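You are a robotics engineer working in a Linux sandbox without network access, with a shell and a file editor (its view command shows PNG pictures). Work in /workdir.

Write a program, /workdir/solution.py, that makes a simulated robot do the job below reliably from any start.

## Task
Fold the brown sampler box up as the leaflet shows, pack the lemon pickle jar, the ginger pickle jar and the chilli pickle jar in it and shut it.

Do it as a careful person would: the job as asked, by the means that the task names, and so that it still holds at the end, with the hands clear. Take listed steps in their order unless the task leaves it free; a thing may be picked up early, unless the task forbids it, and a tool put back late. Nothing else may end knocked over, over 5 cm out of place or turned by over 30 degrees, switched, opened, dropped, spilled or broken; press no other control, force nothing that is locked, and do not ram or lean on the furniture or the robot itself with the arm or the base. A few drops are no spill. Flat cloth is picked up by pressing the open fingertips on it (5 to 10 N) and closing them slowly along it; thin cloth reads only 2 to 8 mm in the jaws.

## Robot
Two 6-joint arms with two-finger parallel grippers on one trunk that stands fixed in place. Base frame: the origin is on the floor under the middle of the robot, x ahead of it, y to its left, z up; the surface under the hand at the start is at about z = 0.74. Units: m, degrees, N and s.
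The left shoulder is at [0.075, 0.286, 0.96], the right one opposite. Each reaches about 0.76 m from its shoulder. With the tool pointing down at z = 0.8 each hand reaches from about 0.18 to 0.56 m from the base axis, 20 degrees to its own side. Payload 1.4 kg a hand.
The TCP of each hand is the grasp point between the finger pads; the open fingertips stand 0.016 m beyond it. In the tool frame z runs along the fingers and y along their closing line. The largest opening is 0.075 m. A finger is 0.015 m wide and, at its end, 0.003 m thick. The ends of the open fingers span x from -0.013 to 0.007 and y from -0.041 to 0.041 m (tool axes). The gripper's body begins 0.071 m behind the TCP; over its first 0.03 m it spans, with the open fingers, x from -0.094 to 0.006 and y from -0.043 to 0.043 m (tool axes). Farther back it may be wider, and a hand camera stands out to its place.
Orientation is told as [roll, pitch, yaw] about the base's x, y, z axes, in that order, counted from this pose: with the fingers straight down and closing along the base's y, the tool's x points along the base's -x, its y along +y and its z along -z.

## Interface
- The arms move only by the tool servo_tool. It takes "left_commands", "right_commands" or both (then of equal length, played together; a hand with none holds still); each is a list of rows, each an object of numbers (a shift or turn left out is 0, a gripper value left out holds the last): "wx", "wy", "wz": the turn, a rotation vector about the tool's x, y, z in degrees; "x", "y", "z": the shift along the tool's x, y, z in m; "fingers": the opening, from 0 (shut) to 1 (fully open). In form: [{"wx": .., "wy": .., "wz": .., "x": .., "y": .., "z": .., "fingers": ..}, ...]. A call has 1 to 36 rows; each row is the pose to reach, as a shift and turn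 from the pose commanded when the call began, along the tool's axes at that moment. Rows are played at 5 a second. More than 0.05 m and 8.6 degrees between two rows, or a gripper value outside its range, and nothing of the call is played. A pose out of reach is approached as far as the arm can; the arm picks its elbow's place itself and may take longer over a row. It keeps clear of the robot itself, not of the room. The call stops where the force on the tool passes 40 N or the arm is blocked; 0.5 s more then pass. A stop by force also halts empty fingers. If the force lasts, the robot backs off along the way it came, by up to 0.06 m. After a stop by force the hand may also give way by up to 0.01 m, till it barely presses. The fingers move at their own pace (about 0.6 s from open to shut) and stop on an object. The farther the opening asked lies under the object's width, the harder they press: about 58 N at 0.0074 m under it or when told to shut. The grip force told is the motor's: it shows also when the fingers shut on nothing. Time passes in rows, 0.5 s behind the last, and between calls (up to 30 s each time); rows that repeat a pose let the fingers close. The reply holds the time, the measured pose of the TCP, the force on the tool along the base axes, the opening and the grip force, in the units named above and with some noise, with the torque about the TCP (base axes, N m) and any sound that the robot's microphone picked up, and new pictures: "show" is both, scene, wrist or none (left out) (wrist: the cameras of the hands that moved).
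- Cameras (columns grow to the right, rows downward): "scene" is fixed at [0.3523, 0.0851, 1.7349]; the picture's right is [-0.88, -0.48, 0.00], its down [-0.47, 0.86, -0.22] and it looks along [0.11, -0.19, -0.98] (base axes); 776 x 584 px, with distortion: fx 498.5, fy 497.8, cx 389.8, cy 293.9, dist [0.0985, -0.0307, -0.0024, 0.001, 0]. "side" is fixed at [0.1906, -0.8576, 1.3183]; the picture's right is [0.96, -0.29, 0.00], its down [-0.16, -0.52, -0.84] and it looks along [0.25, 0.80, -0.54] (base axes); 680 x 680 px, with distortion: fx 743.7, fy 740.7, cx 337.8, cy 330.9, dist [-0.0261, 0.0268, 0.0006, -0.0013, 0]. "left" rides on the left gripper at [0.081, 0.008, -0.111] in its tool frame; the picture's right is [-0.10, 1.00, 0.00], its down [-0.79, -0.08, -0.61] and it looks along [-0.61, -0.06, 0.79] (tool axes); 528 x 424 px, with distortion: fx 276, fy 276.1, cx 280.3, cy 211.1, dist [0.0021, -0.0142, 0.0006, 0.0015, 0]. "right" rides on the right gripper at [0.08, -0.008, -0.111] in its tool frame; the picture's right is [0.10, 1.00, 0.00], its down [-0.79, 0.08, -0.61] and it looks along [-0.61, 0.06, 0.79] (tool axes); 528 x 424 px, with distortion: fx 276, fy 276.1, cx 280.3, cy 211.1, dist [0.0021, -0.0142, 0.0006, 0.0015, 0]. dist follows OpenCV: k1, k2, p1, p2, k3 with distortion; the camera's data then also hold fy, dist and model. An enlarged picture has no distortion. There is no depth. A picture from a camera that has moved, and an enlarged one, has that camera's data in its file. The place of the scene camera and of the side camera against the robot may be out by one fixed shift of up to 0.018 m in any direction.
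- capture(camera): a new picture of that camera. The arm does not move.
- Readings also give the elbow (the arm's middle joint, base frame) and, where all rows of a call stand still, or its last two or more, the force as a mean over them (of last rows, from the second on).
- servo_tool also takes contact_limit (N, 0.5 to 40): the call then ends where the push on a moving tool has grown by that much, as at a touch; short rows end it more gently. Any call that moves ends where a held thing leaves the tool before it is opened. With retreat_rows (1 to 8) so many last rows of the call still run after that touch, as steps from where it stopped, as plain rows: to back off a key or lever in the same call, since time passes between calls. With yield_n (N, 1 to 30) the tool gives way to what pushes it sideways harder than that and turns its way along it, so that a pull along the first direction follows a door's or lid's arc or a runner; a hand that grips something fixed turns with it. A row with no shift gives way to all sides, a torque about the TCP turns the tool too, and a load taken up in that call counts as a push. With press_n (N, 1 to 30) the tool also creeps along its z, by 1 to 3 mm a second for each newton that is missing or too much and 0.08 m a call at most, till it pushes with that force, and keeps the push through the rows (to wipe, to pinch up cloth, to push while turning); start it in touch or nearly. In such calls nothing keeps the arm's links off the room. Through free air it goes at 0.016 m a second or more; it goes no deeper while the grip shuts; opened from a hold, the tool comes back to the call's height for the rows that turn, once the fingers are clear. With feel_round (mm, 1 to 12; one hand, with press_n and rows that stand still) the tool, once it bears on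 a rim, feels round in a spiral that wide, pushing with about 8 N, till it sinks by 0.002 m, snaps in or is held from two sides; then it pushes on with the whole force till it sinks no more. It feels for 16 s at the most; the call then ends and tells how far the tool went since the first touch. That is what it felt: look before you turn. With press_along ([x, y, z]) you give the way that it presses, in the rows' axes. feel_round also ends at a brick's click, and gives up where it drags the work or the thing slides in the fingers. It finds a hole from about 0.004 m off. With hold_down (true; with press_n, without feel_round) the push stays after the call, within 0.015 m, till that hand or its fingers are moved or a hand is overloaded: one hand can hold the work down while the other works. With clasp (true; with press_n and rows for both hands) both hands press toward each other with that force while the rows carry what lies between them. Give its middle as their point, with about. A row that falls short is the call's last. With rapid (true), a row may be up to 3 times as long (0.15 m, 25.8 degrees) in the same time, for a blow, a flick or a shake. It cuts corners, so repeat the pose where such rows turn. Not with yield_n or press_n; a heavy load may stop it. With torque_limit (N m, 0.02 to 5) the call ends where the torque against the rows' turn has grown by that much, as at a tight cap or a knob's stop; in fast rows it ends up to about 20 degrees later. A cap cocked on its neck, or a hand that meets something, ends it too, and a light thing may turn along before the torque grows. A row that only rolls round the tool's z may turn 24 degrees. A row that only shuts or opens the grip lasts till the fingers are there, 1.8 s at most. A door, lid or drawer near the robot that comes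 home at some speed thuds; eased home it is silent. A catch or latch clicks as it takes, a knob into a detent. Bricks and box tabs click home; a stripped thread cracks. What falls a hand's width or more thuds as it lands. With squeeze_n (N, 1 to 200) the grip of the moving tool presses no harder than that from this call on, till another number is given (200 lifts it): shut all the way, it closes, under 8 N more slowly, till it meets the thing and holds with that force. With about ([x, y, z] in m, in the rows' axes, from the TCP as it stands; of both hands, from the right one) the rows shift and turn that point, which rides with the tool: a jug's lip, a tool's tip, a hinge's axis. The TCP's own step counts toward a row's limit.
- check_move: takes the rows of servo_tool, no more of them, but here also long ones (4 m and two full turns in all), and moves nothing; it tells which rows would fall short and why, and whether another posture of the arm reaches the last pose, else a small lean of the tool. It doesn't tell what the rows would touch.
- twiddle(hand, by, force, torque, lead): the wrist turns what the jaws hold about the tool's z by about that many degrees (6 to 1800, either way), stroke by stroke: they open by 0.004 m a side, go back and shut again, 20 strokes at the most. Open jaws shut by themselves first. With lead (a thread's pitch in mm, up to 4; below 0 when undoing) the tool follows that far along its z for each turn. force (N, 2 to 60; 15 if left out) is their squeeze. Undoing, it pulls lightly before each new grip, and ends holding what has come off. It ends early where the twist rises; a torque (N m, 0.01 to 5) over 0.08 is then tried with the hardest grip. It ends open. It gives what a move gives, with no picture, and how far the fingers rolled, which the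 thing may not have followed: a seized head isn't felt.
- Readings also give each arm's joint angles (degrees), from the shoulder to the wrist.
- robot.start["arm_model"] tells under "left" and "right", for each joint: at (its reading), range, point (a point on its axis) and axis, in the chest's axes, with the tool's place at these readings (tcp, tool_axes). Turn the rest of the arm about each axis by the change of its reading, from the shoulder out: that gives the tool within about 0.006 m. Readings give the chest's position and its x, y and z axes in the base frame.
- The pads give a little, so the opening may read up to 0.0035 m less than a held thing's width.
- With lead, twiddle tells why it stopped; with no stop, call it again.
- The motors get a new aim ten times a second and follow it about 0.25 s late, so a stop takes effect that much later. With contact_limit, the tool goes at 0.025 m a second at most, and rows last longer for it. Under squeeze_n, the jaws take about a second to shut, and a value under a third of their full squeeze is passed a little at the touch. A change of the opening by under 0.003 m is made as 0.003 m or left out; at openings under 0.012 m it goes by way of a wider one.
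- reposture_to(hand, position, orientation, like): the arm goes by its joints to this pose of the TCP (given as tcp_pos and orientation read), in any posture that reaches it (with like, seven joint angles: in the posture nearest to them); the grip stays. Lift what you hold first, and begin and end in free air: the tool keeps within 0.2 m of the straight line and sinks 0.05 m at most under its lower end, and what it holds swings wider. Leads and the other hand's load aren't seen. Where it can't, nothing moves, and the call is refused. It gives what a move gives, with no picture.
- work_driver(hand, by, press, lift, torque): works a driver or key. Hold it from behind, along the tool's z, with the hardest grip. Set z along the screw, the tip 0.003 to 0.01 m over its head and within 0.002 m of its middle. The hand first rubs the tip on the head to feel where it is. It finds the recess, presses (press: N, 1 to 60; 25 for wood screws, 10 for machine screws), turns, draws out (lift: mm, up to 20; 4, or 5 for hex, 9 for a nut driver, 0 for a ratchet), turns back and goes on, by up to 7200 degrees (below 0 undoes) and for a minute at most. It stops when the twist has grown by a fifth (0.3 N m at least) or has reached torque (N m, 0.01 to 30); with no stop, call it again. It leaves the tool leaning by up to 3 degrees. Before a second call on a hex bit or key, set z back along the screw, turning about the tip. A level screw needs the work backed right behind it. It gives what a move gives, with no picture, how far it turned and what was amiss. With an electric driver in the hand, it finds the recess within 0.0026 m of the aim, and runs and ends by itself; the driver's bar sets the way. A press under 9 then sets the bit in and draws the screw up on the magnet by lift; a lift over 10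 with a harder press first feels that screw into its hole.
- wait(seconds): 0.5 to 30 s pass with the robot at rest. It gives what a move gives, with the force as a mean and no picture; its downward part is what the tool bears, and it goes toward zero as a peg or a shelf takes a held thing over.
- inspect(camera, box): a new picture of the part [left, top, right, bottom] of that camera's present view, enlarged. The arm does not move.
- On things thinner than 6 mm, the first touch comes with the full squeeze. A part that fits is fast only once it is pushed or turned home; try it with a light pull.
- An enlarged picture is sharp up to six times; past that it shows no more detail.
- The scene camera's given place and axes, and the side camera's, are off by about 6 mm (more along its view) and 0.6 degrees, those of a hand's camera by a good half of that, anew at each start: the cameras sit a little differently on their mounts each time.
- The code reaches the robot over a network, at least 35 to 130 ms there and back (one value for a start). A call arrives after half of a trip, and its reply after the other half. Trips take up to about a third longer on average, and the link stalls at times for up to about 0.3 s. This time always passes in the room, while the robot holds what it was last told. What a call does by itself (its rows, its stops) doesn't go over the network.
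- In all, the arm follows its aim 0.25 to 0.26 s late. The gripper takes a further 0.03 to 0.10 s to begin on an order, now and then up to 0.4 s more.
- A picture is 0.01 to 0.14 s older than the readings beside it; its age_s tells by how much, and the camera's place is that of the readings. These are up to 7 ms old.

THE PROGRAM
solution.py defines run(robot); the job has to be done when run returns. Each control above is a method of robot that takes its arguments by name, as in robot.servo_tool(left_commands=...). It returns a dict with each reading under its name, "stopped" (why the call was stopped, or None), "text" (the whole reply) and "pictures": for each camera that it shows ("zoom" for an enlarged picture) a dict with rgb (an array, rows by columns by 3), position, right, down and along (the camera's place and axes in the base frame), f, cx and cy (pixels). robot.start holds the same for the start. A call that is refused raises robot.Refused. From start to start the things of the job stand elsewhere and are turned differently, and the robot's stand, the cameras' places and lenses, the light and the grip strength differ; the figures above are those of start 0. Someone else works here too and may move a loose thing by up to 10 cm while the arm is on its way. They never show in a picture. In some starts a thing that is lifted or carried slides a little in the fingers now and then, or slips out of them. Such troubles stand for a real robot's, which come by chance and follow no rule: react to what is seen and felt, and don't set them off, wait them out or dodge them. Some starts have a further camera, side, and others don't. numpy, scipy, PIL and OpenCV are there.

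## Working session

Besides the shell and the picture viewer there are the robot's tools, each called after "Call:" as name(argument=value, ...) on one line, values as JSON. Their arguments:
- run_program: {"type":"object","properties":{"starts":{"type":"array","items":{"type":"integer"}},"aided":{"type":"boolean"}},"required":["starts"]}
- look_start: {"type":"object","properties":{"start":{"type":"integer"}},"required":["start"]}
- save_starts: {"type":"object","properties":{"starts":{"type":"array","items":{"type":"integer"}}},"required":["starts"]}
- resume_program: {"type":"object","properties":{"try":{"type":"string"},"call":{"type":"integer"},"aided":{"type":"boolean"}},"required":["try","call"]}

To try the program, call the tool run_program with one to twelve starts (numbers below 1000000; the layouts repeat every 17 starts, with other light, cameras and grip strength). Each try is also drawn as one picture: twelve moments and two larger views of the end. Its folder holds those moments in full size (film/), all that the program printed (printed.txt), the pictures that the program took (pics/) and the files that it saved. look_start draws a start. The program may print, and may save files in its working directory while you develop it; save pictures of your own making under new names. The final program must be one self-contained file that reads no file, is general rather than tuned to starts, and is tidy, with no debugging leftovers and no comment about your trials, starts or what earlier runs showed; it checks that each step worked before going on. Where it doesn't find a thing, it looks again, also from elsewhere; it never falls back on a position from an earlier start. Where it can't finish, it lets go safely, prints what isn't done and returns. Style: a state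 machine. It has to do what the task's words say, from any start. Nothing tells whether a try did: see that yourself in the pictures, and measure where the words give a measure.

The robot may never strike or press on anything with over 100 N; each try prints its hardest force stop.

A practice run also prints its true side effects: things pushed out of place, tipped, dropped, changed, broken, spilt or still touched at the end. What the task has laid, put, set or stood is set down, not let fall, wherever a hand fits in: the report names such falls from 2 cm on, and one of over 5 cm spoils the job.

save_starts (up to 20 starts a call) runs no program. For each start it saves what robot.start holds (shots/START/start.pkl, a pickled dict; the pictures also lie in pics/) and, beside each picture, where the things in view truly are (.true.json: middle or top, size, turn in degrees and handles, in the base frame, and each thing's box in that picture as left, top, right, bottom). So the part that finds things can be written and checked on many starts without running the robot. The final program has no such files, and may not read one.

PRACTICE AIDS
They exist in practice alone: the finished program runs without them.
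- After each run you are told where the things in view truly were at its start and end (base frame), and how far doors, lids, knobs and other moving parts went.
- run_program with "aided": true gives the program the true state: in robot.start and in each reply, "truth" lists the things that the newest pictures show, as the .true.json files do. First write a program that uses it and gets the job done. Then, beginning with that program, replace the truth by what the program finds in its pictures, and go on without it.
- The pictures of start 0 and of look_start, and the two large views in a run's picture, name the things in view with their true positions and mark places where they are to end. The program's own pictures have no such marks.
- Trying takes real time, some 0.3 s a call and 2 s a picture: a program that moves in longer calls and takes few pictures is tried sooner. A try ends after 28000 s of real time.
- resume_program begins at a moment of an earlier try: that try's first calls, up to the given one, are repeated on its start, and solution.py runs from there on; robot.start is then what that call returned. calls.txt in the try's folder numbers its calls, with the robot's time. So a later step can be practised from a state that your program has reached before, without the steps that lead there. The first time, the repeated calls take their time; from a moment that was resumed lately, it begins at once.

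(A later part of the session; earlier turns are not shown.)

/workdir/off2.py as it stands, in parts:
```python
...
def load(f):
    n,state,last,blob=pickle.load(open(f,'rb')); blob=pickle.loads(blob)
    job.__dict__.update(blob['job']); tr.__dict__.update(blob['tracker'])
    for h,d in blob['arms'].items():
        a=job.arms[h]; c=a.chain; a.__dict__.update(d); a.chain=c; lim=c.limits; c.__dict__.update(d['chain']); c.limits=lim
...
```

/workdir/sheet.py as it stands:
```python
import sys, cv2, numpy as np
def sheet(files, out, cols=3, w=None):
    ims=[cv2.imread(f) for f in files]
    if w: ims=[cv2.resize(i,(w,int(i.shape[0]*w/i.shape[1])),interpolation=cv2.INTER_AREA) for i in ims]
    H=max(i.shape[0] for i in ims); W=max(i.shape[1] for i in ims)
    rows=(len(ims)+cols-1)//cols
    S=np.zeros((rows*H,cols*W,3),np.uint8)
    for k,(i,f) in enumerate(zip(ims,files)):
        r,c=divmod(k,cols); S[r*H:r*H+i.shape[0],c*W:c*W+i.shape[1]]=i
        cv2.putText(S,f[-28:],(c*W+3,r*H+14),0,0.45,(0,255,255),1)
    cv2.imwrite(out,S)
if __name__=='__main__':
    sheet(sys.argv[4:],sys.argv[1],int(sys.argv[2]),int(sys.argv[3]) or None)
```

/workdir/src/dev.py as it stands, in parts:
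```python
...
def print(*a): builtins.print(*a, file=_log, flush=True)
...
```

```bash
cd /workdir && sed -n 330,600p src/m5_job.py; cat src/m6_run.py
```

```text
    # ---- back wall, wings and flap

    def prepare_tipping(self):
        """Sets up the function that tips the tray, which the left hand holds, about a line across it: it gives the
        tray's frame and the hand's aim. The tray slides on the table meanwhile, so that the hand stays within reach."""
        box, aim_for = self.tracker.box, self.grip_on_box('left')

        def tipped(angle, hinge):
            c, s = cs(angle)
            axes, edge = box.axes @ rot(ALONG, -angle), box.point((hinge + (83 - hinge) * (1 - c) + 30 * s, 0, 0))
            tray = Frame(edge - axes[:, 0] * hinge / 1000, axes)
            return tray, aim_for(tray)._replace(at=edge - box.axes[:, 0] * 0.049)
        self.tipped = tipped

    def level_tray(self):
        """Lays the tray flat again, if the left hand holds it tipped."""
        if self.tipped:
            tipped, self.tipped = self.tipped, None
            tray, flat = tipped(0, 0)
            angle = -rotvec(self.arms['left'].pose.R @ flat.R.T) @ tray.axes[:, 1] / RAD
            if abs(angle) > 4:
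                self.go('left', [tipped(a, 88 if angle < 0 else -86.5)[1] for a in steps(angle, 0, 5)])

    def back_wall(self):
        """Tips the tray up onto its back wall, which lies on the table."""
        self.take_front_wall()
        self.carry('left', TIP_PLACE)
        self.prepare_tipping()
        course = [(a, 6 * ramp(a, 0, 25)) for a in steps(0, 89, 5) + [89] * 6] + [(a, 2 * ramp(a, 40, 89)) for a in steps(89, 0, 6)]
        self.go('left', [self.tipped(angle, -86.5)[1]._replace(force=-UP * newtons) for angle, newtons in course])
        self.level_tray()
        require(self.arms['left'].width > 7, 'the box slipped out of the jaws')
        self.tracker.loosen(4)
        require(self.measure('back', (35, 18, 0), 'scene', 'left') > 6, 'the back wall does not stay bent')
        self.done.add('back wall')
        return self.crease_lid

    def on_flap(self, lid, v, lean, opening, out=0):
        """The jaws astride the flap of a lid in this frame, leaning at an angle to the table."""
        slope = math.degrees(math.atan2(-lid.axes[2, 0], lid.axes[2, 2]))
        return withdrawn(lid.crease((-298.4, v, 0), (-1, 0, 0), ALONG).astride(lean - slope, opening, 18, 25), out)

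    def crease_lid(self):
        """The left hand offers the flap to the right one, which bends the lid over while it keeps the back wall down."""
        def offered(opening, out=0):
            return self.on_flap(self.tracker.panel('lid'), -20, self.slope() + self.tracker.angle('flap') + 25 + out / 4, opening, out)

        self.take_front_wall()
        self.carry('left', LID_PLACE)
        self.prepare_tipping()
        tipped, flat = self.tipped, self.tracker.box
        self.go('left', [tipped(angle, 88)[1] for angle in steps(0, -25, 5)])
        try:
            self.tracker.box = tipped(-25, 88)[0]
            self.tracker.loosen(3, back=8, lid=4)
            self.approach('right', lambda: offered(70, 45), 'scene')
            self.go('right', [offered(70), offered(40), offered(12)])
            self.pinch('right', offered(0), 1, 4.5, 'the flap')
        finally:
            self.tracker.box = flat
        start = -25, self.tracker.angle('back'), self.tracker.angle('lid')
        course = [*np.linspace(start, (0, 15, 70), 7), *np.linspace((0, 15, 70), (15, 0, 114), 7), *[(15, 0, 114)] * 6,
                  *np.linspace((15, 0, 114), (0, 32, 56), 7)]
        ways = {'left': [], 'right': []}
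        for angle, back, lid in course:
            tray, aim = tipped(angle, 88 if angle < 0 else -135.4)
            ways['left'].append(aim)
            ways['right'].append(self.on_flap(self.tracker.panel('lid', tray, back=back, lid=lid), -20, back + lid - angle, 0))
        self.rig.move(ways)
        last = ways['right'][-1]._replace(opening=30)
        self.go('right', [last] * 2 + [withdrawn(last, 45)])
        self.level_tray()
        self.tracker.expect('back', 28, 12)
        self.tracker.loosen(3, flap=4)
        require(self.measure('lid', (58, 35, 5), 'scene', 'right', 'left') > 30, 'the lid does not stay bent')
        self.done.add('lid crease')
        return self.wings

    def lid(self, slope=None):
        """The frame of the lid as it stands, or as it would stand if it were pushed to this slope."""
        back, lid = self.tracker.angle('back'), self.tracker.angle('lid')
        change = 0 if slope is None else slope - back - lid
        return self.tracker.panel('lid', back=back + 0.25 * change, lid=lid + 0.75 * change)

    def wings(self):
        self.take_front_wall()
        self.carry('left', WING_PLACE)
        for s in SIDES:
            wing = SIDES[s] + ' wing'
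            if self.tracker.angle(wing) < 50:
                self.bend_wing(s)
            for _ in range(3):
                if wing not in self.done:
                    self.squeeze_wing(s)
            require(wing in self.done, f'the {wing} does not stay in')
        return self.flap

    def bend_wing(self, s):
        wing = SIDES[s] + ' wing'

        def on_wing(angle, opening, slope=70, out=0):
            tip = self.lid(slope).crease((-257, s * 77, 0), (0, s, 0), (-1, 0, 0)).point(way(angle) * 20)
            crease = self.lid(70).crease((-257, s * 77, 0), (0, s, 0), (-1, 0, 0))
            return withdrawn(crease.aim(np.zeros(3), -ALONG, -way(angle), opening)._replace(tip=tip), out)

        self.tracker.loosen(1, back=2, lid=4)
        self.approach('right', lambda: on_wing(self.tracker.angle(wing), 60, self.slope(), 70), 'scene')
        angle, slope = self.tracker.angle(wing), self.slope()
        self.go('right', [on_wing(angle, 60, slope)] + [on_wing(angle, 60 - 45 * k, slope + (70 - slope) * k) for k in (0.3, 0.6, 1)])
        self.pinch('right', on_wing(angle, 0), 1, 4.5, f'the {wing}')
        self.go('right', [on_wing(a, 0) for a in steps(angle, 138) + [138] * 2 + steps(138, 75)] + [on_wing(75, 16)] * 2 + [on_wing(75, 25, out=70)])
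        self.tracker.expect(wing, 72, 8)
        self.tracker.loosen(2, back=5, lid=7)
        self.locate('scene', 'right')
        require(self.tracker.angle(wing) > 50, f'the {wing} does not stay bent')

    def squeeze_wing(self, s):
        """One finger stays behind the lid while the other sweeps the wing over and squeezes it flat against the lid."""
        wing = SIDES[s] + ' wing'

        def astride(v, inner, outer, newtons=0, out=0):
            aim = self.lid(min(self.slope(), 78)).aim((0, 0, 0), (1, 0, 0), (0, -s, 0), inner - outer, (0, -s * newtons, 0))
            return aim._replace(tip=self.lid().point((-253 - out, s * v, (inner + outer) / 2)))

        self.approach('right', lambda: astride(112, 33, -20, out=80))
        self.go('right', [astride(112, 33, -20)])
        self.go('right', [astride(*step) for step in ((90, 33, -20, 1), (78, 33, -16, 3), (66, 30, -12, 3.5), (56, 26, -8, 3.5),
                                                     (50, 19, -5, 3), (45, 13, -3, 2), (40, 11, -3, 2))], pace=0.25)
        self.go('right', [astride(40, 4.5, -1.5)._replace(opening=0)] * 8)
        flat = 2 < self.arms['right'].width < 9
        self.go('right', [astride(56, 15, -10), astride(80, 30, -15), astride(104, 30, -15), astride(104, 30, -15, out=90)])
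        self.tracker.expect(wing, 91 if flat else 80, 4)
        self.tracker.loosen(2, back=3, lid=5)
        self.locate('scene', 'right')
        if flat and self.tracker.angle(wing) > LEAST[wing]:
            self.done.add(wing)

    def flap(self):
        def on_flap(slope, lean, opening, out=0):
            return self.on_flap(self.lid(slope), 25, lean, opening, out)

        def standing(opening, out=0):
            return on_flap(self.slope(), self.slope() + self.tracker.angle('flap') - 8, opening, out)

        self.take_front_wall()
        self.rest('right')
        self.carry('left', SHUT_PLACE)
        if 'flap' not in self.done:
            self.approach('right', lambda: standing(70, 55))
            self.go('right', [standing(70), standing(40), standing(12)])
            lean = 68 + self.tracker.angle('flap')
            self.pinch('right', on_flap(68, lean, 0), 1, 4.5, 'the flap')
            self.go('right', [on_flap(*at, 0) for at in np.vstack([np.linspace((68, lean), (22, 160), 12), np.linspace((22, 160), (54, 123), 6)])]
                    + [on_flap(54, 123, 20)] * 2 + [on_flap(54, 123, 30, 60)])
            self.tracker.loosen(2, back=5, lid=9)
            self.rest('right')
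            require(self.measure('flap', (68, 30, 0), 'scene', 'left') > LEAST['flap'], 'the flap does not stay bent')
            self.done.add('flap')
        self.let_go('left')
        return self.pack

    # ---- jars and lid

    def packed(self, jar):
        return np.abs(self.tracker.box.local(self.tracker.jar(jar))[:2]).max() < 68

    def place_box(self):
        """Brings the box back to where it is packed and shut, should it have been moved."""
        self.rest_both()
        self.locate('scene')
        if self.misplaced(SHUT_PLACE, 18):
            self.take_front_wall()
            self.carry('left', SHUT_PLACE)
            self.let_go('left')
            self.rest('left')

    def pack(self):
        """Packs the jar that is easiest to reach, or brings one closer."""
        self.place_box()
        self.find_jars([jar for jar in LIDS if jar not in self.done])
        outside = [jar for jar in LIDS if not self.packed(jar)]
        self.stowed = {jar: self.tracker.box.local(self.tracker.jar(jar)) for jar in LIDS if jar not in outside}
        self.done = self.done - set(LIDS) | set(self.stowed)
        if not outside:
            return self.lower_lid
        pocket = max(POCKETS, key=lambda pocket: min([50] + [np.linalg.norm(other - pocket) for other in self.stowed.values()]))
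        target = self.tracker.box.point(pocket), self.tracker.heading - 90
        moves = [(move.grip, jar, move) for jar in outside if (move := self.plan_move(jar, [target]))]
        if not moves:
            self.shift_jar(max(outside, key=lambda jar: self.grasps(jar)[:1]), self.swept(SHUT_PLACE))
        elif self.pick(*(chosen := min(moves)[1:])):
            self.set_down(*chosen, pocket)
        return self.pack

    def at_back(self, u, z, lean=16, newtons=0, pitch=8):
        """The right hand behind the box, wide open, told by its lower fingertip."""
        crease = self.tracker.box.crease((-86.5, 0, HALF), (-1, 0, 0), ALONG)
        return crease.finger(np.array([-86.5 - u, 0, z - HALF]), lean, -75, pitch=pitch, force=unit([-1, 0, -0.3]) * newtons)

    def at_front(self, u, z, lean=50, gap=0, force=None):
        """The left hand before the box, told by its upper fingertip."""
        return self.front().finger(np.array([u - 86.5, 0, z - HALF]), lean, gap, pitch=22, force=force)

    def lower_lid(self):
        """One right finger raises the back wall and the other brings the lid down, until the wings are in the tray.
        The left fingers keep the box from sliding away."""
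        self.approach('left', lambda: self.at_front(125, 80))
        self.go('left', [self.at_front(115, 44), self.at_front(87, 44)], pace=0.5)
        self.tracker.loosen(1)
        low = ramp(self.slope(), 72, 46)
        self.approach('right', lambda: self.at_back(-210 - 80 * low, 25 + 15 * low, 26 + 9 * low, 0, 8 + 7 * low))
        self.go('right', [self.at_back(-210, 25, 26), self.at_back(-180, 11, 19)]
                + [self.at_back(u, z) for u, z in ((-160, 11), (-140, 11), (-122, 11), (-119, 19), (-116, 27))])
        push = ((-112, 31, 2), (-108, 33, 3), (-104, 34, 4), (-100, 34, 5), (-96, 34, 6), (-92, 34, 7), (-88, 34, 7), (-88, 34, 7))
        self.rig.move({'left': [self.at_front(87, 44, force=np.array([-n, 0, 0])) for _, _, n in push],
                       'right': [self.at_back(u, z, 16, n) for u, z, n in push]})
        self.go('right', [self.at_back(-88, 34, lean, 6) for lean in steps(16, 56, 5)])
        self.go('left', [self.at_front(u, 44) for u in (92, 100, 125)] + [self.at_front(135, 60)])
        self.tracker.loosen(6, flap=4)
        self.locate('left', 'scene', guesses=[dict(back=86, lid=70), dict(back=70, lid=65)])
        require(self.slope() > 148 and min(self.tracker.angle(SIDES[s] + ' wing') for s in SIDES) > 75, 'the wings did not go in')
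        return self.tuck_flap

    def tuck_flap(self):
        """The left hand straddles the lid's front edge: one finger holds the flap in while the other presses the lid down."""
        def astride(gape, flap, clear=0, lower=None):
            edge = (-86.5, 0, HALF) + way(180 - back) * 48.9 + way(gape) * 163
            upper = edge - way(gape) * 22 + way(gape + 90) * (HALF + clear)
            u, _, z = upper - (lower or edge + way(gape - flap) * 21 + way(gape - flap + 90) * (HALF + clear))
            return self.at_front(upper[0], upper[2], math.degrees(math.atan2(-u, z)), math.hypot(u, z))

        back, gape, flap = self.tracker.angle('back'), 180 - self.slope(), self.tracker.angle('flap')
        self.go('left', [self.at_front(135, 90), withdrawn(astride(gape, flap, 12), 45), astride(gape, flap, 12), astride(gape, flap, 3)]
                + [astride(*angles) for angles in np.linspace((gape, flap), (20, 118), 8)] + [astride(angle, 118) for angle in (20, 18, 16, 14, 12, 12)])
        self.go('left', [astride(gape, 90, 0, (u, 0, z)) for gape, u, z in ((11.5, 76, 67), (11, 86, 70), (10, 100, 69), (8, 110, 62), (5, 112, 54), (2, 112, 46), (0, 112, 41))])
        self.rig.move({'left': [astride(10, 90, 0, (112, 0, 68)), self.at_front(115, 120, 60, 60)],
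                       'right': [withdrawn(self.arms['right'].pose, millimetres) for millimetres in (20, 80)]})
        self.tracker.loosen(6)
        self.look_at_lid()
        require(self.slope() > 168, 'the flap did not go in')
        self.done.add('flap in the tray')
        return self.press_lid

    def look_at_lid(self):
        self.locate('left', 'scene', spread=3, guesses=[dict(back=back, lid=lid, flap=flap) for back, lid, flap in (
            (87, 93, 88), (87, 85, 90), (86, 74, 72), (65, 62, 70), (45, 55, 70))])

    def press_lid(self):
        """Presses the lid and the front wall's top home."""
        def on_top(u, z, newtons=0):
            return self.on_top(u, 0, z, newtons, (0.3, -0.15))

        self.rest('left')
        self.approach('right', lambda: on_top(62, 110))
        for u, newtons in ((60, 10), (85, 20)):
            self.go('right', [on_top(u, z) for z in (80, 70, 62, 57)] + [on_top(u, 54, newtons * k) for k in (0.3, 0.6) + (1,) * 6] + [on_top(u, 80)])
        self.rest('right')
        return self.inspect

    def inspect(self):
        self.travel('left', self.at_front(115, 120, 60, 60))
        self.tracker.loosen(3)
        self.look_at_lid()
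        require(self.slope() > 175, 'the lid does not stay shut')
        self.done.add('shut lid')
        self.rest('left')
        return None
    # ---- the machine

    def free_hand(self, hand):
        """Lets go of whatever the hand holds, without dropping it, and draws the hand back."""
        arm = self.arms[hand]
        if arm.grip > 8 and 38 < arm.width < 45 and arm.pose.tip[2] > TABLE + 0.02:
            with contextlib.suppress(Trouble):
                self.go(hand, [raised(arm.pose, 11 - (arm.pose.tip[2] - TABLE) * 1000)], contact_limit=12)
        pose = arm.pose._replace(opening=min(arm.width + 14, 75) if arm.width > 1 else 0)
        if not self.resting(hand):
            for aims in ([pose] * 3, [withdrawn(pose, 30)], [raised(withdrawn(pose, 30), 50)]):
                with contextlib.suppress(Trouble):
                    self.go(hand, aims, squeeze_n=200)
        self.pinching.discard(hand)

    def free_hands(self):
        self.free_hand('right')
        with contextlib.suppress(Trouble):
            self.level_tray()
        self.free_hand('left')
        for hand in ('right', 'left', 'right'):
            with contextlib.suppress(Trouble):
                self.rest(hand)

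    def recover(self):
        """With the hands clear, looks at how things stand, and strikes off what has come undone."""
        self.free_hands()
        if not self.found:
            return self.survey
        tracker = self.tracker
        tracker.loosen(10, **{name: 10 for name in NAMES[1:] if tracker.angle(name) > 10})
        if self.done.issuperset(LIDS):
            self.travel('left', self.at_front(115, 120, 60, 60))
            self.look_at_lid()
            self.done.discard('flap in the tray')
            if self.slope() > 168:
                self.done.add('flap in the tray')
                return self.press_lid
        else:
            self.look_round()
        self.done -= {name for name, least in LEAST.items() if tracker.angle(name) < least - 8 and ('ear' not in name or tracker.angle('front') < 20)}
        return self.clear_table

    def look_round(self):
        """Finds the box again, with the fixed camera and with each hand above it, and sees whether a fold has come undone."""
        guesses = [{}] + [{name: angle} for name in self.done & LEAST.keys() - self.tracker.locked for angle in (55, 10)]
        if 'front wall' not in self.done and 'far front ear' in self.done:
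            guesses += [dict(front=a, top=b / 2, inner=b / 2) for a, b in ((2, 2), (25, 15), (48, 50), (50, 95), (88, 95), (88, 170))]
        self.locate('scene', guesses=guesses)
        for hand in HANDS:
            tip = self.tracker.box.point((40, 0, 160))
            tip[:2] = np.clip(tip[:2], (0.34, -0.07), (0.42, 0.05))
            with contextlib.suppress(Trouble):
                self.travel(hand, Aim(tip, facing(self.arms[hand].radial(tip), 15), 75))
            self.locate(hand, 'scene', guesses=guesses)
            self.rest(hand)

    def work(self, state):
        """Runs the states. After a step that went wrong it recovers and goes on with the first step that is not done."""
        visits = collections.Counter()
        while state and max(self.failures.values(), default=0) < 5:
            visits[state.__name__] += 1
            try:
                require(visits[state.__name__] < 25, 'no headway')
                state = state()
            except Trouble as trouble:
                print(f'{state.__name__}: {trouble}')
                self.failures[state.__name__] += 1
                state = self.recover
        if state:
            self.free_hands()
            print('Not done:', ', '.join(part + ' jar' * (part in LIDS) for _, parts in STEPS for part in parts if part not in self.done))
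        else:
            print('The box is folded, packed and shut.')


def run(robot):
    job = Job(robot)
    job.work(job.survey)
```

```bash
cd /workdir && cat src/dev.py mk.sh; cat off2.py mc.py rs.py
```

```text
# ================================================================ development harness
import builtins, pickle, glob, os, time as _time, traceback, inspect as _ins
np.set_printoptions(precision=0, suppress=True, linewidth=200)
_log, _trace = open('log.txt', 'w'), open('trace.txt', 'w')
def print(*a): builtins.print(*a, file=_log, flush=True)
TRUE = {'front wall': 'front', 'wall top': 'top', 'inner wall': 'inner', 'back wall': 'back', 'lid': 'lid', 'lid flap': 'flap'}
for _a, _b in (('left', 'far'), ('right', 'near')):
    TRUE.update({_a + ' side': _b + ' wall', _a + ' front ear': _b + ' front ear', _a + ' back ear': _b + ' back ear', _a + ' lid wing': _b + ' wing'})
def short(n): return ''.join(w[0] for w in n.split()[:-1]).upper() + n.split()[-1][:3 if ' ' not in n else 2]
class Proxy:
    def __init__(s, robot): s.robot, s.start, s.n, s.last, s.truth, s.Refused = robot, robot.start, 0, robot.start, {}, robot.Refused
    def __getattr__(s, name):
        def call(**k):
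            r = getattr(s.robot, name)(**k); s.n += 1
            if 'time' in r: s.last = r
            if name in ('capture', 'inspect') and 'truth' in r: s.truth = {t['name']: t for t in r['truth']}
            odd = [l for l in r['text'].split('\n') if not l.startswith(('left_', 'right_', 'chest', 'time', 'head pan', 'left joints', 'right joints', 'stops so far'))]
            if name != 'servo_tool': odd = [l for l in odd if 'heard' in l or 'stopped' in l]
            if odd: print('   !', where(), ' | '.join(odd).replace('out of reach, approached as far as the arm can', 'OOR').replace('; the commanded pose is now the measured one', '').replace(' (the readings are from after the stop)', '')[:200])
            return r
        return call
def where():
    f = _ins.currentframe(); out = []
    while f:
        if hasattr(Job, f.f_code.co_name) and f.f_code.co_name not in ('go', 'look', 'locate', 'work', 'see_jars', 'explain', 'measure', 'look_at_lid'): out.append('%s:%d' % (f.f_code.co_name, f.f_lineno))
        f = f.f_back
    return out[0].split(':')[0] + '<' + out[1] if len(out) > 1 and hasattr(Hands, out[0].split(':')[0]) else out[0] if out else ''
class D: troubles = 0; job = None; k = 0; state = ''; quiet = False
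def overlay(view, fit, text):
    tr, p = D.job.tracker, view.picture; im = p.rgb[:, :, ::-1].copy(); eye = tr.eye(view)
    panel, flat = tr.outline.visible(tr.x[6:20], tr.box.local(eye.origin))[:2]; Rs, ts = unfold(tr.x[6:20])
    X = eye.local(tr.box.point(np.einsum('nij,nj->ni', Rs[panel], flat) + ts[panel])) / 1000
    for uv in np.clip(p.pixels(X[X[:, 2] > .03]), -99, 9999): cv2.circle(im, (int(uv[0] * 4), int(uv[1] * 4)), 4, (0, 255, 0) if fit else (0, 0, 255), -1, cv2.LINE_AA, 2)
    im = cv2.resize(im, (528, int(im.shape[0] * 528 / im.shape[1])), interpolation=cv2.INTER_AREA)[:424]
    cv2.putText(im, text, (3, 36), 0, .6, (0, 255, 255), 1, cv2.LINE_AA); cv2.imwrite('a%03d.png' % D.k, im); D.k += 1
def compare():
    tr, T = D.job.tracker, D.job.rig.robot.truth; out = ''
    for n, m in TRUE.items():
        t = T.get('brown sampler box ' + n)
        if t and (abs(t['now'] - D.seen.get(m, (0, 0))[0]) > 2 or abs(tr.angle(m) - t['now'] - D.seen.get(m, (0, 0))[1]) > 2.5):
            out += ' %s=%.0f%+.0f' % (short(m), t['now'], tr.angle(m) - t['now']); D.seen[m] = t['now'], tr.angle(m) - t['now']
    b = T.get('brown sampler box')
    if b:
        e = np.r_[(tr.x[:2] - b['centre'][:2]) * 1000, tr.heading - b['yaw'] + 90]; at = np.r_[np.array(b['centre'][:2]) * 1000, b['yaw'] - 90, b['tilt']]
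        if np.abs(at - D.seen.get('at', 0)).max() > 2.5: out += ' box(%.0f %.0f %.0f t%.0f)' % tuple(at); D.seen['at'] = at
        if np.abs(e - D.seen.get('e', 0)).max() > 2: out += ' err(%.0f %.0f %.1f)' % tuple(e); D.seen['e'] = e
    return out
D.seen = {}; Tracker.SOURCE['side'] = slice(20, 26)
_observe, _move = Tracker.observe, Rig.move
def observe(tr, view):
    fit = _observe(tr, view); text = where()
    if text.startswith('search') or D.quiet: return fit
    s = 'NONE' if fit is None else 's%.2f z%.0f' % (np.average(fit['support'], weights=fit['weight']), fit['surprise']); c = compare()
    if c or fit is None or fit['surprise'] > 20 or D.state in WATCH: print('  a%d %s %s %s%s' % (D.k, view.camera[0].upper(), text, s, c))
    overlay(view, fit, text); return fit
def move(rig, ways, *a, **k):
    try: _move(rig, ways, *a, **k)
    finally:
        B = rig.tracker.box
        for h in ways:
            arm = rig.arms[h]
            builtins.print('%d %s %s tip%s F%s |%.0f| w%.1f g%.0f' % (rig.robot.n, where(), h[0], B.local(arm.pose.tip), arm.force @ B.axes, np.linalg.norm(arm.force), arm.width, arm.grip), file=_trace, flush=True)
        if D.state in WATCH and not where().startswith('travel'):
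            B = rig.tracker.box
            for h in ways:
                arm = rig.arms[h]; extra = ''
                if WATCH[D.state]:
                    cam = WATCH[D.state] if WATCH[D.state] != 'hand' else h; extra = 'a%d' % D.k
                    x, P, post = rig.tracker.x.copy(), rig.tracker.P.copy(), dict(rig.tracker.posture)
                    overlay(rig.view(cam, None if cam == 'side' else B.point((-40, 0, 30)), .2), None, where()); extra += compare()
                    rig.tracker.x, rig.tracker.P, rig.tracker.posture = x, P, post
                print('    %s %s tip%s F%s w%.1f g%.0f %s' % (where(), h[0], B.local(arm.pose.tip), arm.force @ B.axes, arm.width, arm.grip, extra))
_locate, _explain = Hands.locate, Hands.explain
def explain(job, views, slide, *a):
    r = _explain(job, views, slide, *a); D.tried.append('%d:%.1f/%.2f' % (slide, *r[:2])); return r
def locate(job, *cameras, guesses=({},), **k):
    tr = job.tracker; views = {c: job.view(c) for c in cameras}; crease = list(guesses[0])
    job.view, D.quiet, D.tried, ok = (lambda c: views.get(c) or Hands.view(job, c)), True, [], None
    try: _locate(job, *cameras, guesses=guesses, **k); ok = True
    finally:
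        D.quiet = False; job.__dict__.pop('view', 0); c = compare(); text = where()
        if c or len(D.tried) > 1 or crease or D.state in WATCH:
            print('  a%d %s %s %s%s%s' % (D.k, ''.join(c[0].upper() for c in cameras), text, ' '.join(D.tried), ''.join(' [%s %.0f]' % (short(n), tr.angle(n)) for n in crease), c))
        for v in views.values(): overlay(v, ok, text)
D.tried = []
Tracker.observe, Rig.move, Hands.locate, Hands.explain = observe, move, locate, explain
def run(robot):
    proxy = Proxy(robot)
    if robot.start['time'] > .5:
        num = os.getcwd().split('start')[-1]; best = None
        for f in sorted(glob.glob('/workdir/runs/*_start%s/snap*.pkl' % num)):
            n, state, last, blob = pickle.load(open(f, 'rb'))
            d = abs(last['time'] - robot.start['time']) * .002 + sum(np.linalg.norm(np.array(last[h + '_tcp_pos']) - robot.start[h + '_tcp_pos']) for h in HANDS)
            if state != 'exp' and (best is None or d <= best[0]): best = d, f, n, state, blob
        print('resumed', round(best[0], 4), best[1]); proxy.n, state = best[2:4]
        job = Job.__new__(Job); job.rig = Rig.__new__(Rig); job.tracker = Tracker(); blob = pickle.loads(best[4])
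        job.tipped = None; job.stowed = {}; job.failures = collections.Counter(); job.__dict__.update(blob['job']); job.tracker.__dict__.update(blob['tracker']); job.rig.__dict__.update(blob['rig'])
        job.rig.robot, job.rig.tracker = proxy, job.tracker; job.arms = job.rig.arms = {}
        for h, d in blob['arms'].items():
            arm = job.arms[h] = Arm.__new__(Arm); arm.__dict__.update(d); arm.tracker = job.tracker
            arm.chain = Chain.__new__(Chain); arm.chain.__dict__.update(d['chain'])
            if not hasattr(arm, 'joints'): arm.read(robot.start); arm.stopped = True; arm.chain.limits = arm.chain.limits + np.array([1, -1]) * RAD; arm.chain.limits[2, 0] = Chain.ELBOW * RAD
        state = FROM or {'shut': 'lower_lid'}.get(state, state)
    else: job, state = Job(proxy), 'survey'
    D.job = job
    def wrapped(name):
        method = getattr(job, name)
        def state():
            D.state = name
            blob = dict(job={k: v for k, v in job.__dict__.items() if k not in ('rig', 'tracker', 'arms') and not callable(v)},
                        tracker={k: v for k, v in job.tracker.__dict__.items() if k != 'outline'},
                        rig={k: v for k, v in job.rig.__dict__.items() if k not in ('robot', 'tracker', 'arms')},
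                        arms={h: {k: (v.__dict__ if k == 'chain' else v) for k, v in a.__dict__.items() if k != 'tracker'} for h, a in job.arms.items()})
            pickle.dump((proxy.n, name, {k: v for k, v in proxy.last.items() if k != 'pictures'}, pickle.dumps(blob)), open('snap%03d.pkl' % proxy.n, 'wb'))
            print('== %s call %d t%.0f cpu%.0f' % (name, proxy.n, proxy.last['time'], _time.process_time()))
            if name == STOP: raise SystemExit
            try: return method()
            except Trouble as t:
                tb = [f for f in traceback.extract_tb(t.__traceback__) if hasattr(Job, f.name)]
                print('TROUBLE', t, [(f.name, f.lineno) for f in tb])
                post = dict(job.tracker.posture), job.tracker.state
                for cam in ('scene', 'left', 'right'): overlay(job.rig.view(cam, job.tracker.box.point((0, 0, 30)), .3), None, 'TROUBLE')
                job.tracker.posture, job.tracker.state = post; print('  a%d-%d %s' % (D.k - 3, D.k - 1, compare())); D.troubles += 1
                if D.troubles > RECOVER * 3: raise SystemExit
                raise
        state.__name__ = name
        return state
    for name in STATES: setattr(job, name, wrapped(name))
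    try: job.work(getattr(job, state))
    except SystemExit: pass
    except Exception: print(traceback.format_exc()[-900:])
    print('END call %d t%.0f cpu%.0f' % (proxy.n, proxy.last['time'], _time.process_time()))
STATES = 'survey clear_table pull_blank side_walls claw_wall pinch_wall bend_wall back_ears front_ears roll_front lock_front back_wall crease_lid wings flap pack lower_lid tuck_flap press_lid inspect recover'.split()
WATCH, STOP, FROM, RECOVER = {}, None, None, True
#!/bin/bash
# mk.sh [dev settings] ; "final" builds without the harness
cd /workdir; python3 - "$1" <<'P'
import sys,glob
parts=[open(f).read().strip('\n') for f in sorted(glob.glob('src/m[0-9]*.py'))]
s='\n\n\n'.join(parts[:-1])+'\n\n'+parts[-1]+'\n'
if sys.argv[1]!='final': s+=open('src/dev.py').read()+sys.argv[1]+'\n'
open('solution.py','w').write(s); compile(s,'solution.py','exec')
P
import pickle,sys,glob,json
exec(''.join(open('/workdir/src/'+f).read()+'\n\n' for f in ('m0_geo.py','m1_box.py','m2_see.py','m3_rig.py','m4_hands.py','m5_job.py')))
np.set_printoptions(precision=0,suppress=True,linewidth=200)
class Fake:
    def __init__(s,i): s.start=pickle.load(open(f'/workdir/shots/{i}/start.pkl','rb'))
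job=Job(Fake(0)); tr=job.tracker
def park(h,aim=None):
    a=job.arms[h]; aim=aim or REST[h]; a.q=a.solve(aim)[0]; a.reading=a.command=(aim.tip,aim.R)
    if aim.opening is not None: a.width=aim.opening
def mk(place,**ang):
    tr.put(*place,1)
    for k,v in ang.items(): tr.expect(k.replace('_',' '),v,1)
def chk(h,aims,show=False):
    a=job.arms[h]; q=None; Q=[]; M=[]; W=[]; w=0
    for aim in aims:
        if aim.tip is None: continue
        q,m0,(t,R)=a.solve(aim,q); w=w if aim.opening is None else aim.opening
        q,m=a.chain.inverse(t,R,q); Q.append(q); M.append(min(m,m0)); W.append(w)
    P=job.planner(h,max(W)); G={k:round(g.min()*1000) for k,g in P.gaps(np.array(Q)).items()}
    if show:
        for q,m,w in zip(Q,M,W): print('  ',np.degrees(q),round(m),{k:round(g[0]*1000) for k,g in job.planner(h,w).gaps(q[None]).items() if g[0]<.025})
    k=int(np.argmin(M))
    return round(M[k]),G,np.degrees(Q[k])
def brief(r): return 'm%d '%r[0]+(str(r[2]) if r[0]<6 else '')+' '.join('%s%d'%(k[:2],v) for k,v in r[1].items() if v<15 and k not in('card','table'))
for h in HANDS: park(h)
def load(f):
    n,state,last,blob=pickle.load(open(f,'rb')); blob=pickle.loads(blob)
    job.__dict__.update(blob['job']); tr.__dict__.update(blob['tracker'])
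    for h,d in blob['arms'].items():
        a=job.arms[h]; c=a.chain; a.__dict__.update(d); a.chain=c; lim=c.limits; c.__dict__.update(d['chain']); c.limits=lim
job.arms['left'].stopped=False
_B=np.array([[2,19,-114,11],[-75,16,-88,45],[22,18,-158,22],[92,0,-137,23],[-2,26,-75,32.]]); _B=np.vstack([_B,_B*[1,-1,1,1]])/1000
def body(aim):
    C=aim.tip+_B[:,:3]@aim.R.T; d=np.maximum([-.1,-.43,.807]-C,C-[.15,.43,.852]); return round((np.linalg.norm(np.maximum(d,0),axis=1)+np.minimum(d.max(1),0)-_B[:,3]).min()*1000)
# records the aims of each step in the box frame, and rates places by Monte Carlo over arm errors
exec(open('/workdir/off2.py').read())
import inspect as _i
def require(c,p): pass
REC=[]
def move(s,ways,*a,**k):
    st=_i.stack(0); fr=[f for f in st if hasattr(Job,f.function) and not hasattr(Hands,f.function)][0]
    for h,aims in ways.items():
        a=job.arms[h]; A=[]; w=a.width
        for x in aims:
            if x.opening is not None: w=max(x.opening,2)
            if x.tip is not None: A.append(x._replace(opening=w))
        a.grip=30; a.width=w
        if not A: continue
        if not any(f.function=='rest' for f in st): REC.append((fr.function,h,A))
        park(h,A[-1]._replace(opening=None))
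    s.heard='click'
Rig.move=move; Rig.wait=lambda s,t:None
Hands.travel=lambda s,h,goal: s.go(h,[goal])
Hands.locate=lambda s,*a,**k:None; Hands.carry=lambda s,*a,**k:None; Hands.measure=lambda s,c,a,*k:(tr.expect(c,a[0],1),a[0])[1]
def record(f,place,pinching=(),**ang):
    tr.x[20:80]=0
    for n in NAMES[1:]: tr.expect(n,0,1)
    mk(place,**ang); job.done=set(); job.pinching=set(pinching); REC.clear()
    for h in HANDS: park(h)
    f(); return place,[(n,h,A[::max(1,len(A)//6)]+A[-1:]) for n,h,A in REC]
def rate(rec,place,n=12,jit=(6,6,1.5),hands=HANDS,verbose=False):
    p0,R=rec; rng=np.random.default_rng(1); out=collections.defaultdict(list); A0=lying(*p0); G=collections.defaultdict(lambda:99); worst={}
    for i in range(n):
        tr.x[26:80]=rng.normal(size=54)*.8*(i>0); tr.x[47:53]=tr.x[74:80]=0; pl=np.add(place,rng.normal(size=3)*jit*(.001,.001,1)*(i>0)); B=lying(*pl); T=B.axes@A0.axes.T; m=collections.defaultdict(lambda:99)
        for name,h,A in R:
            if h not in hands: continue
            arm=job.arms[h]; q=None; Q=[]
            for a in A:
                a=Aim(B.point(A0.local(a.tip)),T@a.R,a.opening,None if a.force is None else T@a.force,None if a.at is None else B.point(A0.local(a.at)))
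                q2,mg,(t,RR)=arm.solve(a,q); mg=max(-15,mg); q=q2 if mg>-15 else None; Q.append(q2); k=name[:9]+h[0]
                if mg<m[k]: m[k]=mg
                if i==0 and mg<worst.get(k,(99,))[0]: worst[k]=mg,np.degrees(q2)
                if i==0: G['body']=min(G['body'],body(a))
            if i==0:
                C,r=arm.balls(np.array(Q),max(a.opening for a in A)); x,y,z=C.transpose(2,0,1)
                G['wall']=min(G['wall'],(((.77-x-y)*.71-r).min()*1000)); G['leaf']=min(G['leaf'],(np.maximum((0.71+z-TABLE-x+y)*.58,(x+y-.6)*.71)-r).min()*1000)
        for k,v in m.items(): out[k].append(v)
    print(place,' '.join('%s %.0f/%.0f'%(k,v[0],np.sort(v)[1]) for k,v in out.items() if np.sort(v)[1]<8 or verbose),'|',' '.join('%s%.0f'%kv for kv in G.items() if kv[1]<25))
    if verbose: [print('   ',k,v) for k,v in worst.items() if np.sort(out[k])[1]<8]
WALLS=dict(near_wall=76,far_wall=76); EARS=dict(WALLS,near_back_ear=92,far_back_ear=92,near_front_ear=80,far_front_ear=80)
TRAY=dict(EARS,near_wall=90,far_wall=90,near_front_ear=90,far_front_ear=90,front=90,top=80,inner=100)
exec(sys.argv[1])
import sys,re
d='/workdir/runs/'+sys.argv[1]
calls=[(int(l.split()[0]),float(l.split()[1])) for l in open(d+'/calls.txt') if l[:1].isdigit() or l.strip()[:1].isdigit()]
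import pickle,glob
for f in sorted(glob.glob(d+'/snap*.pkl')):
    n,state,last,_=pickle.load(open(f,'rb'))
    c=[k for k,t in calls if abs(t-last['time'])<0.06]
    print(state,'log',n,'t',last['time'],'tool',c)
```

```bash
cd /workdir && ls runs/109_start112 | head -30; grep -n "" runs/109_start112/log.txt | sed -n '/== flap/,$p' | cut -c1-220 | head -60
```

```text
a000.png
a001.png
a002.png
a003.png
a004.png
a005.png
a006.png
a007.png
a008.png
a009.png
a010.png
a011.png
a012.png
a013.png
a014.png
a015.png
a016.png
a017.png
a018.png
a019.png
a020.png
a021.png
a022.png
a023.png
a024.png
a025.png
a026.png
a027.png
a028.png
a029.png
65:== flap call 211 t467 cpu75
66:  a83 SL carry<flap:1847 0:22.8/0.66 15:22.7/0.66 bac=22+1 box(401 -34 79 t0)
67:  a85 R approach<flap:1849 0:13.6/0.92 lid=48+0
68:  a86 SL flap:1857 0:19.5/0.81 [fla 71] bac=11-0 fla=66+4
69:== pack call 224 t498 cpu78
70:  a88 S place_box:1870 0:27.6/0.81 lid=41+1 err(1 3 -1.1)
71:  a90 L look_out<look_at_jar:1292 NONE
72:  a91 L pick<pack:1891 NONE
73:== pack call 231 t508 cpu81
74:  a94 L look_out<look_at_jar:1292 NONE
75:  a95 L pick<pack:1891 NONE
76:  a96 SL set_down<pack:1892 0:30.2/0.76 FBea=89-3
77:== pack call 246 t531 cpu84
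78:  a101 L look_out<look_at_jar:1292 NONE
79:  a102 L pick<pack:1891 NONE
80:  a105 L set_down<pack:1892 s0.84 z8 NBea=89-1
81:== pack call 261 t555 cpu87
82:  a108 L look_out<look_at_jar:1292 NONE
83:   ! travel<look_out:1242 stopped in row 25 (right hand): the force on the tool passed its limit at 46 N
84:TROUBLE stopped in row 25 (right hand): the force on the tool passed its limit at 46 N (the readings are from after the stop); the commanded pose is now the measured one [('pack', 1890), ('shift_jar', 1359), ('nudge_j
85:  a109-111  box(387 39 81 t0) err(16 -70 -2.2)
86:pack: stopped in row 25 (right hand): the force on the tool passed its limit at 46 N (the readings are from after the stop); the commanded pose is now the measured one
87:== recover call 271 t574 cpu90
88:  a112 S look_round:2017 0:0.0/0.00 15:0.0/0.00 0:10.7/0.85 0:10.8/0.85 0:11.0/0.85 0:10.7/0.85 0:26.5/0.83 NBea=89+3 box(383 42 78 t0) err(1 3 -0.4)
89:  a113 LS look_round:2023 0:32.4/0.78 FBea=88+0
90:  a115 RS look_round:2023 0:25.0/0.85 Fwi=95-85
91:== clear_table call 286 t618 cpu109
92:  a117 S find_jars<clear_table:1418 s0.82 z0 fla=66+1
93:== wings call 287 t618 cpu109
94:  a118 L approach<take_front_wall:1178 0:8.2/0.68 bac=18+0
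95:  a119 SL carry<wings:1787 0:16.9/0.76 box(427 -27 58 t0)
96:  a121 SL carry<wings:1787 0:17.3/0.76 box(425 -23 56 t0)
97:  a123 SR approach<bend_wing:1807 0:21.3/0.59 15:21.4/0.60 lid=43+3 Fwi=94-89
98:TROUBLE the far wing is not in the jaws [('wings', 1791), ('bend_wing', 1810), ('pinch', 1131)]
99:  a125-127 
100:wings: the far wing is not in the jaws
101:== recover call 305 t638 cpu111
102:  a128 S look_round:2017 0:27.4/0.80 bac=16-3 fla=66-33 Nwi=95+7 err(-1 3 -1.2)
103:  a129 LS look_round:2023 0:34.2/0.72 FBea=88+3
104:== clear_table call 322 t674 cpu121
105:  a133 S find_jars<clear_table:1418 s0.85 z0 Fwi=94-92
106:== wings call 323 t674 cpu121
107:  a134 L approach<take_front_wall:1178 0:5.2/0.62 15:5.4/0.64
108:  a135 SL carry<wings:1787 0:22.3/0.51 15:22.3/0.51 box(433 -19 57 t0)
109:  a137 SL carry<wings:1787 0:19.2/0.53 15:19.2/0.52 box(427 -21 56 t0)
110:  a139 SR approach<bend_wing:1807 0:17.3/0.50 15:17.3/0.51 NBea=89+0
111:TROUBLE the far wing is not in the jaws [('wings', 1791), ('bend_wing', 1810), ('pinch', 1131)]
112:  a141-143 
113:wings: the far wing is not in the jaws
114:== recover call 341 t695 cpu125
115:  a144 S look_round:2017 0:26.0/0.80 fla=66-1
116:  a145 LS look_round:2023 0:33.9/0.71 Fwa=90-0
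117:== clear_table call 358 t735 cpu138
118:== wings call 359 t735 cpu139
119:  a150 L approach<take_front_wall:1178 0:6.1/0.61 15:6.0/0.61
120:  a151 SL carry<wings:1787 0:21.5/0.54 15:21.4/0.54 inn=101+1 box(433 -20 58 t0)
121:  a153 SL carry<wings:1787 0:21.3/0.52 15:21.2/0.52 box(430 -21 56 t0)
122:  a155 SR approach<bend_wing:1807 0:21.8/0.56 15:21.9/0.56
123:TROUBLE the far wing is not in the jaws [('wings', 1791), ('bend_wing', 1810), ('pinch', 1131)]
124:  a157-159 
```

```bash
cd /workdir && R=runs/109_start112; python3 sheet.py v/a.png 3 528 $R/a107.png $R/a108.png $R/a109.png $R/a110.png $R/a111.png $R/a115.png; grep -n "^26[0-9]\|^27[0-2]" $R/trace.txt; ls $R/film | head -20
```

```text
149:260 set_down<pack:1892 l tip[ 25. -21. 100.] F[-0. -2. -2.] |3| w54.0 g0
150:262 travel<rest:1054 l tip[257. 195. 206.] F[ 0. -1.  1.] |1| w54.0 g0
151:265 travel<look_out:1242 l tip[ 144. -158.  119.] F[-0. -5. -0.] |5| w75.0 g0
152:267 travel<rest:1054 l tip[258. 195. 204.] F[-1. -3.  2.] |4| w75.0 g0
153:268 travel<look_out:1242 r tip[ -56. -265.  204.] F[1. 0. 5.] |5| w75.0 g0
154:272 free_hand:1981 r tip[ -56. -264.  203.] F[-3.  3.  5.] |7| w75.0 g1
00_0s.png
01_23s.png
02_65s.png
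03_93s.png
04_145s.png
05_191s.png
06_279s.png
07_351s.png
08_443s.png
09_513s.png
10_674s.png
11_758s.png
```

View /workdir/v/a.png

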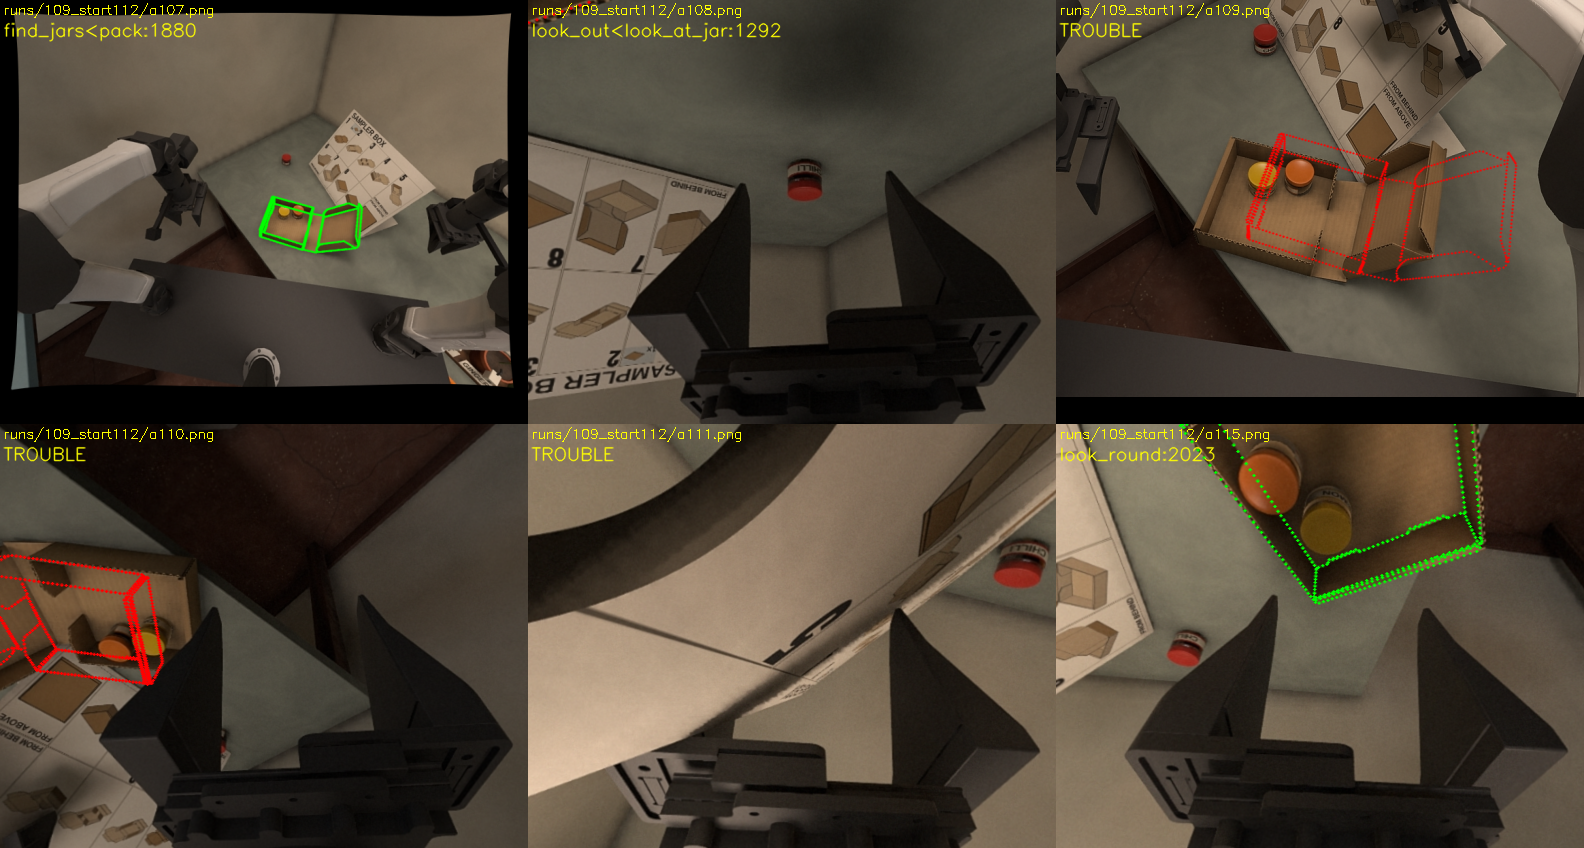

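```bash
cd /workdir && python3 - <<'P'
import json,glob
for i in range(17):
    f=glob.glob(f'shots/{i}/**/*scene*.true.json',recursive=True)[0]
    T=json.load(open(f))
    T=T if isinstance(T,list) else T.get('things',T)
    for t in T:
        if 'leaflet' in t['name'] or 'card' in t['name'] or 'board' in t['name']: print(i,{k:v for k,v in t.items() if k!='box'})
    if i==10: print([t['name'] for t in T])
P
cat runs/109_start112/calls.txt | sed -n '265,275p' | cut -c1-250
```

```text
['brown sampler box', 'lemon pickle jar', 'brown sampler box inside', 'ginger pickle jar', 'chilli pickle jar', 'brown sampler box right lid wing', 'brown sampler box right back ear', 'brown sampler box right front ear', 'brown sampler box right side', 'brown sampler box lid', 'brown sampler box back wall', 'brown sampler box front wall', 'brown sampler box lid flap', 'brown sampler box wall top', 'brown sampler box left lid wing', 'brown sampler box inner wall']
265 562.8 s servo_tool
266 562.8 s capture
267 567.1 s servo_tool
268 573.5 s servo_tool
269 573.6 s inspect
270 573.7 s capture
271 573.8 s capture
272 575.0 s servo_tool
273 575.8 s servo_tool
274 576.7 s servo_tool
275 581.3 s servo_tool
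```

```bash
cd /workdir && R=runs/109_start112; python3 sheet.py v/a.png 2 776 $R/film/09_513s.png $R/film/10_674s.png; ls $R/pics | tail -5
```

```text
412_zoom.png
413_left.json
413_left.png
414_right.json
414_right.png
```

View /workdir/v/a.png

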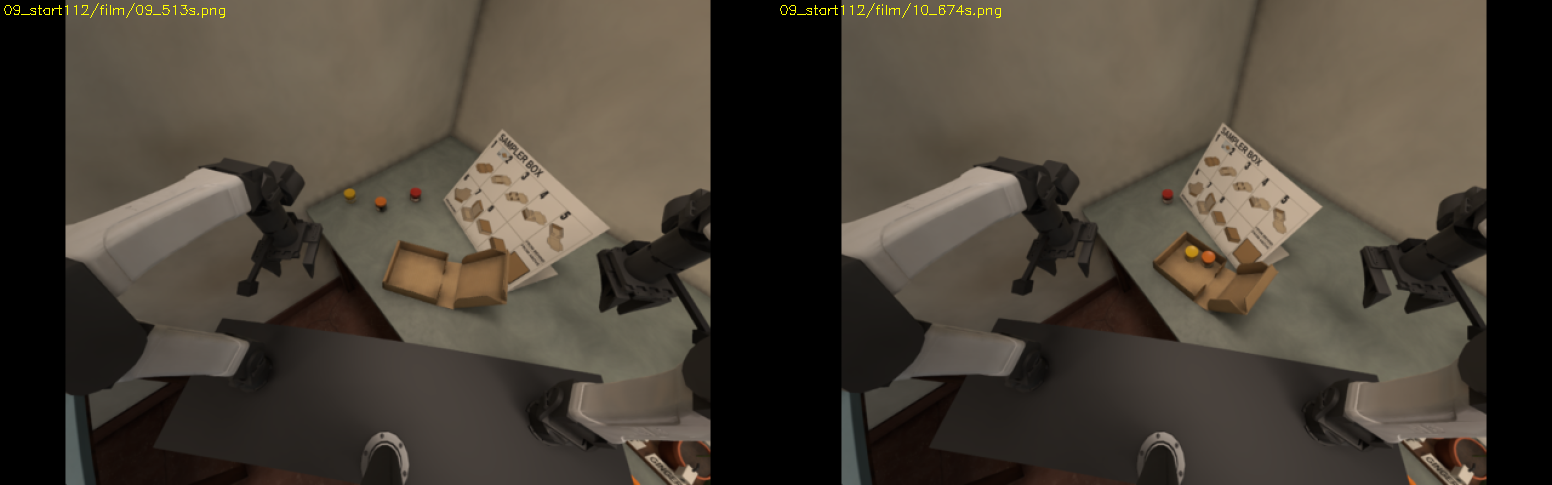

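```bash
cd /workdir && ls shots/10 shots/10/pics; python3 sheet.py v/a.png 6 330 $(for i in $(seq 0 16); do ls shots/$i/pics/*scene.png; done)
```

```text
shots/10:
pics
start.pkl

shots/10/pics:
000_left.json
000_left.png
000_left.true.json
000_right.json
000_right.png
000_right.true.json
000_scene.json
000_scene.png
000_scene.true.json
000_side.json
000_side.png
000_side.true.json
```

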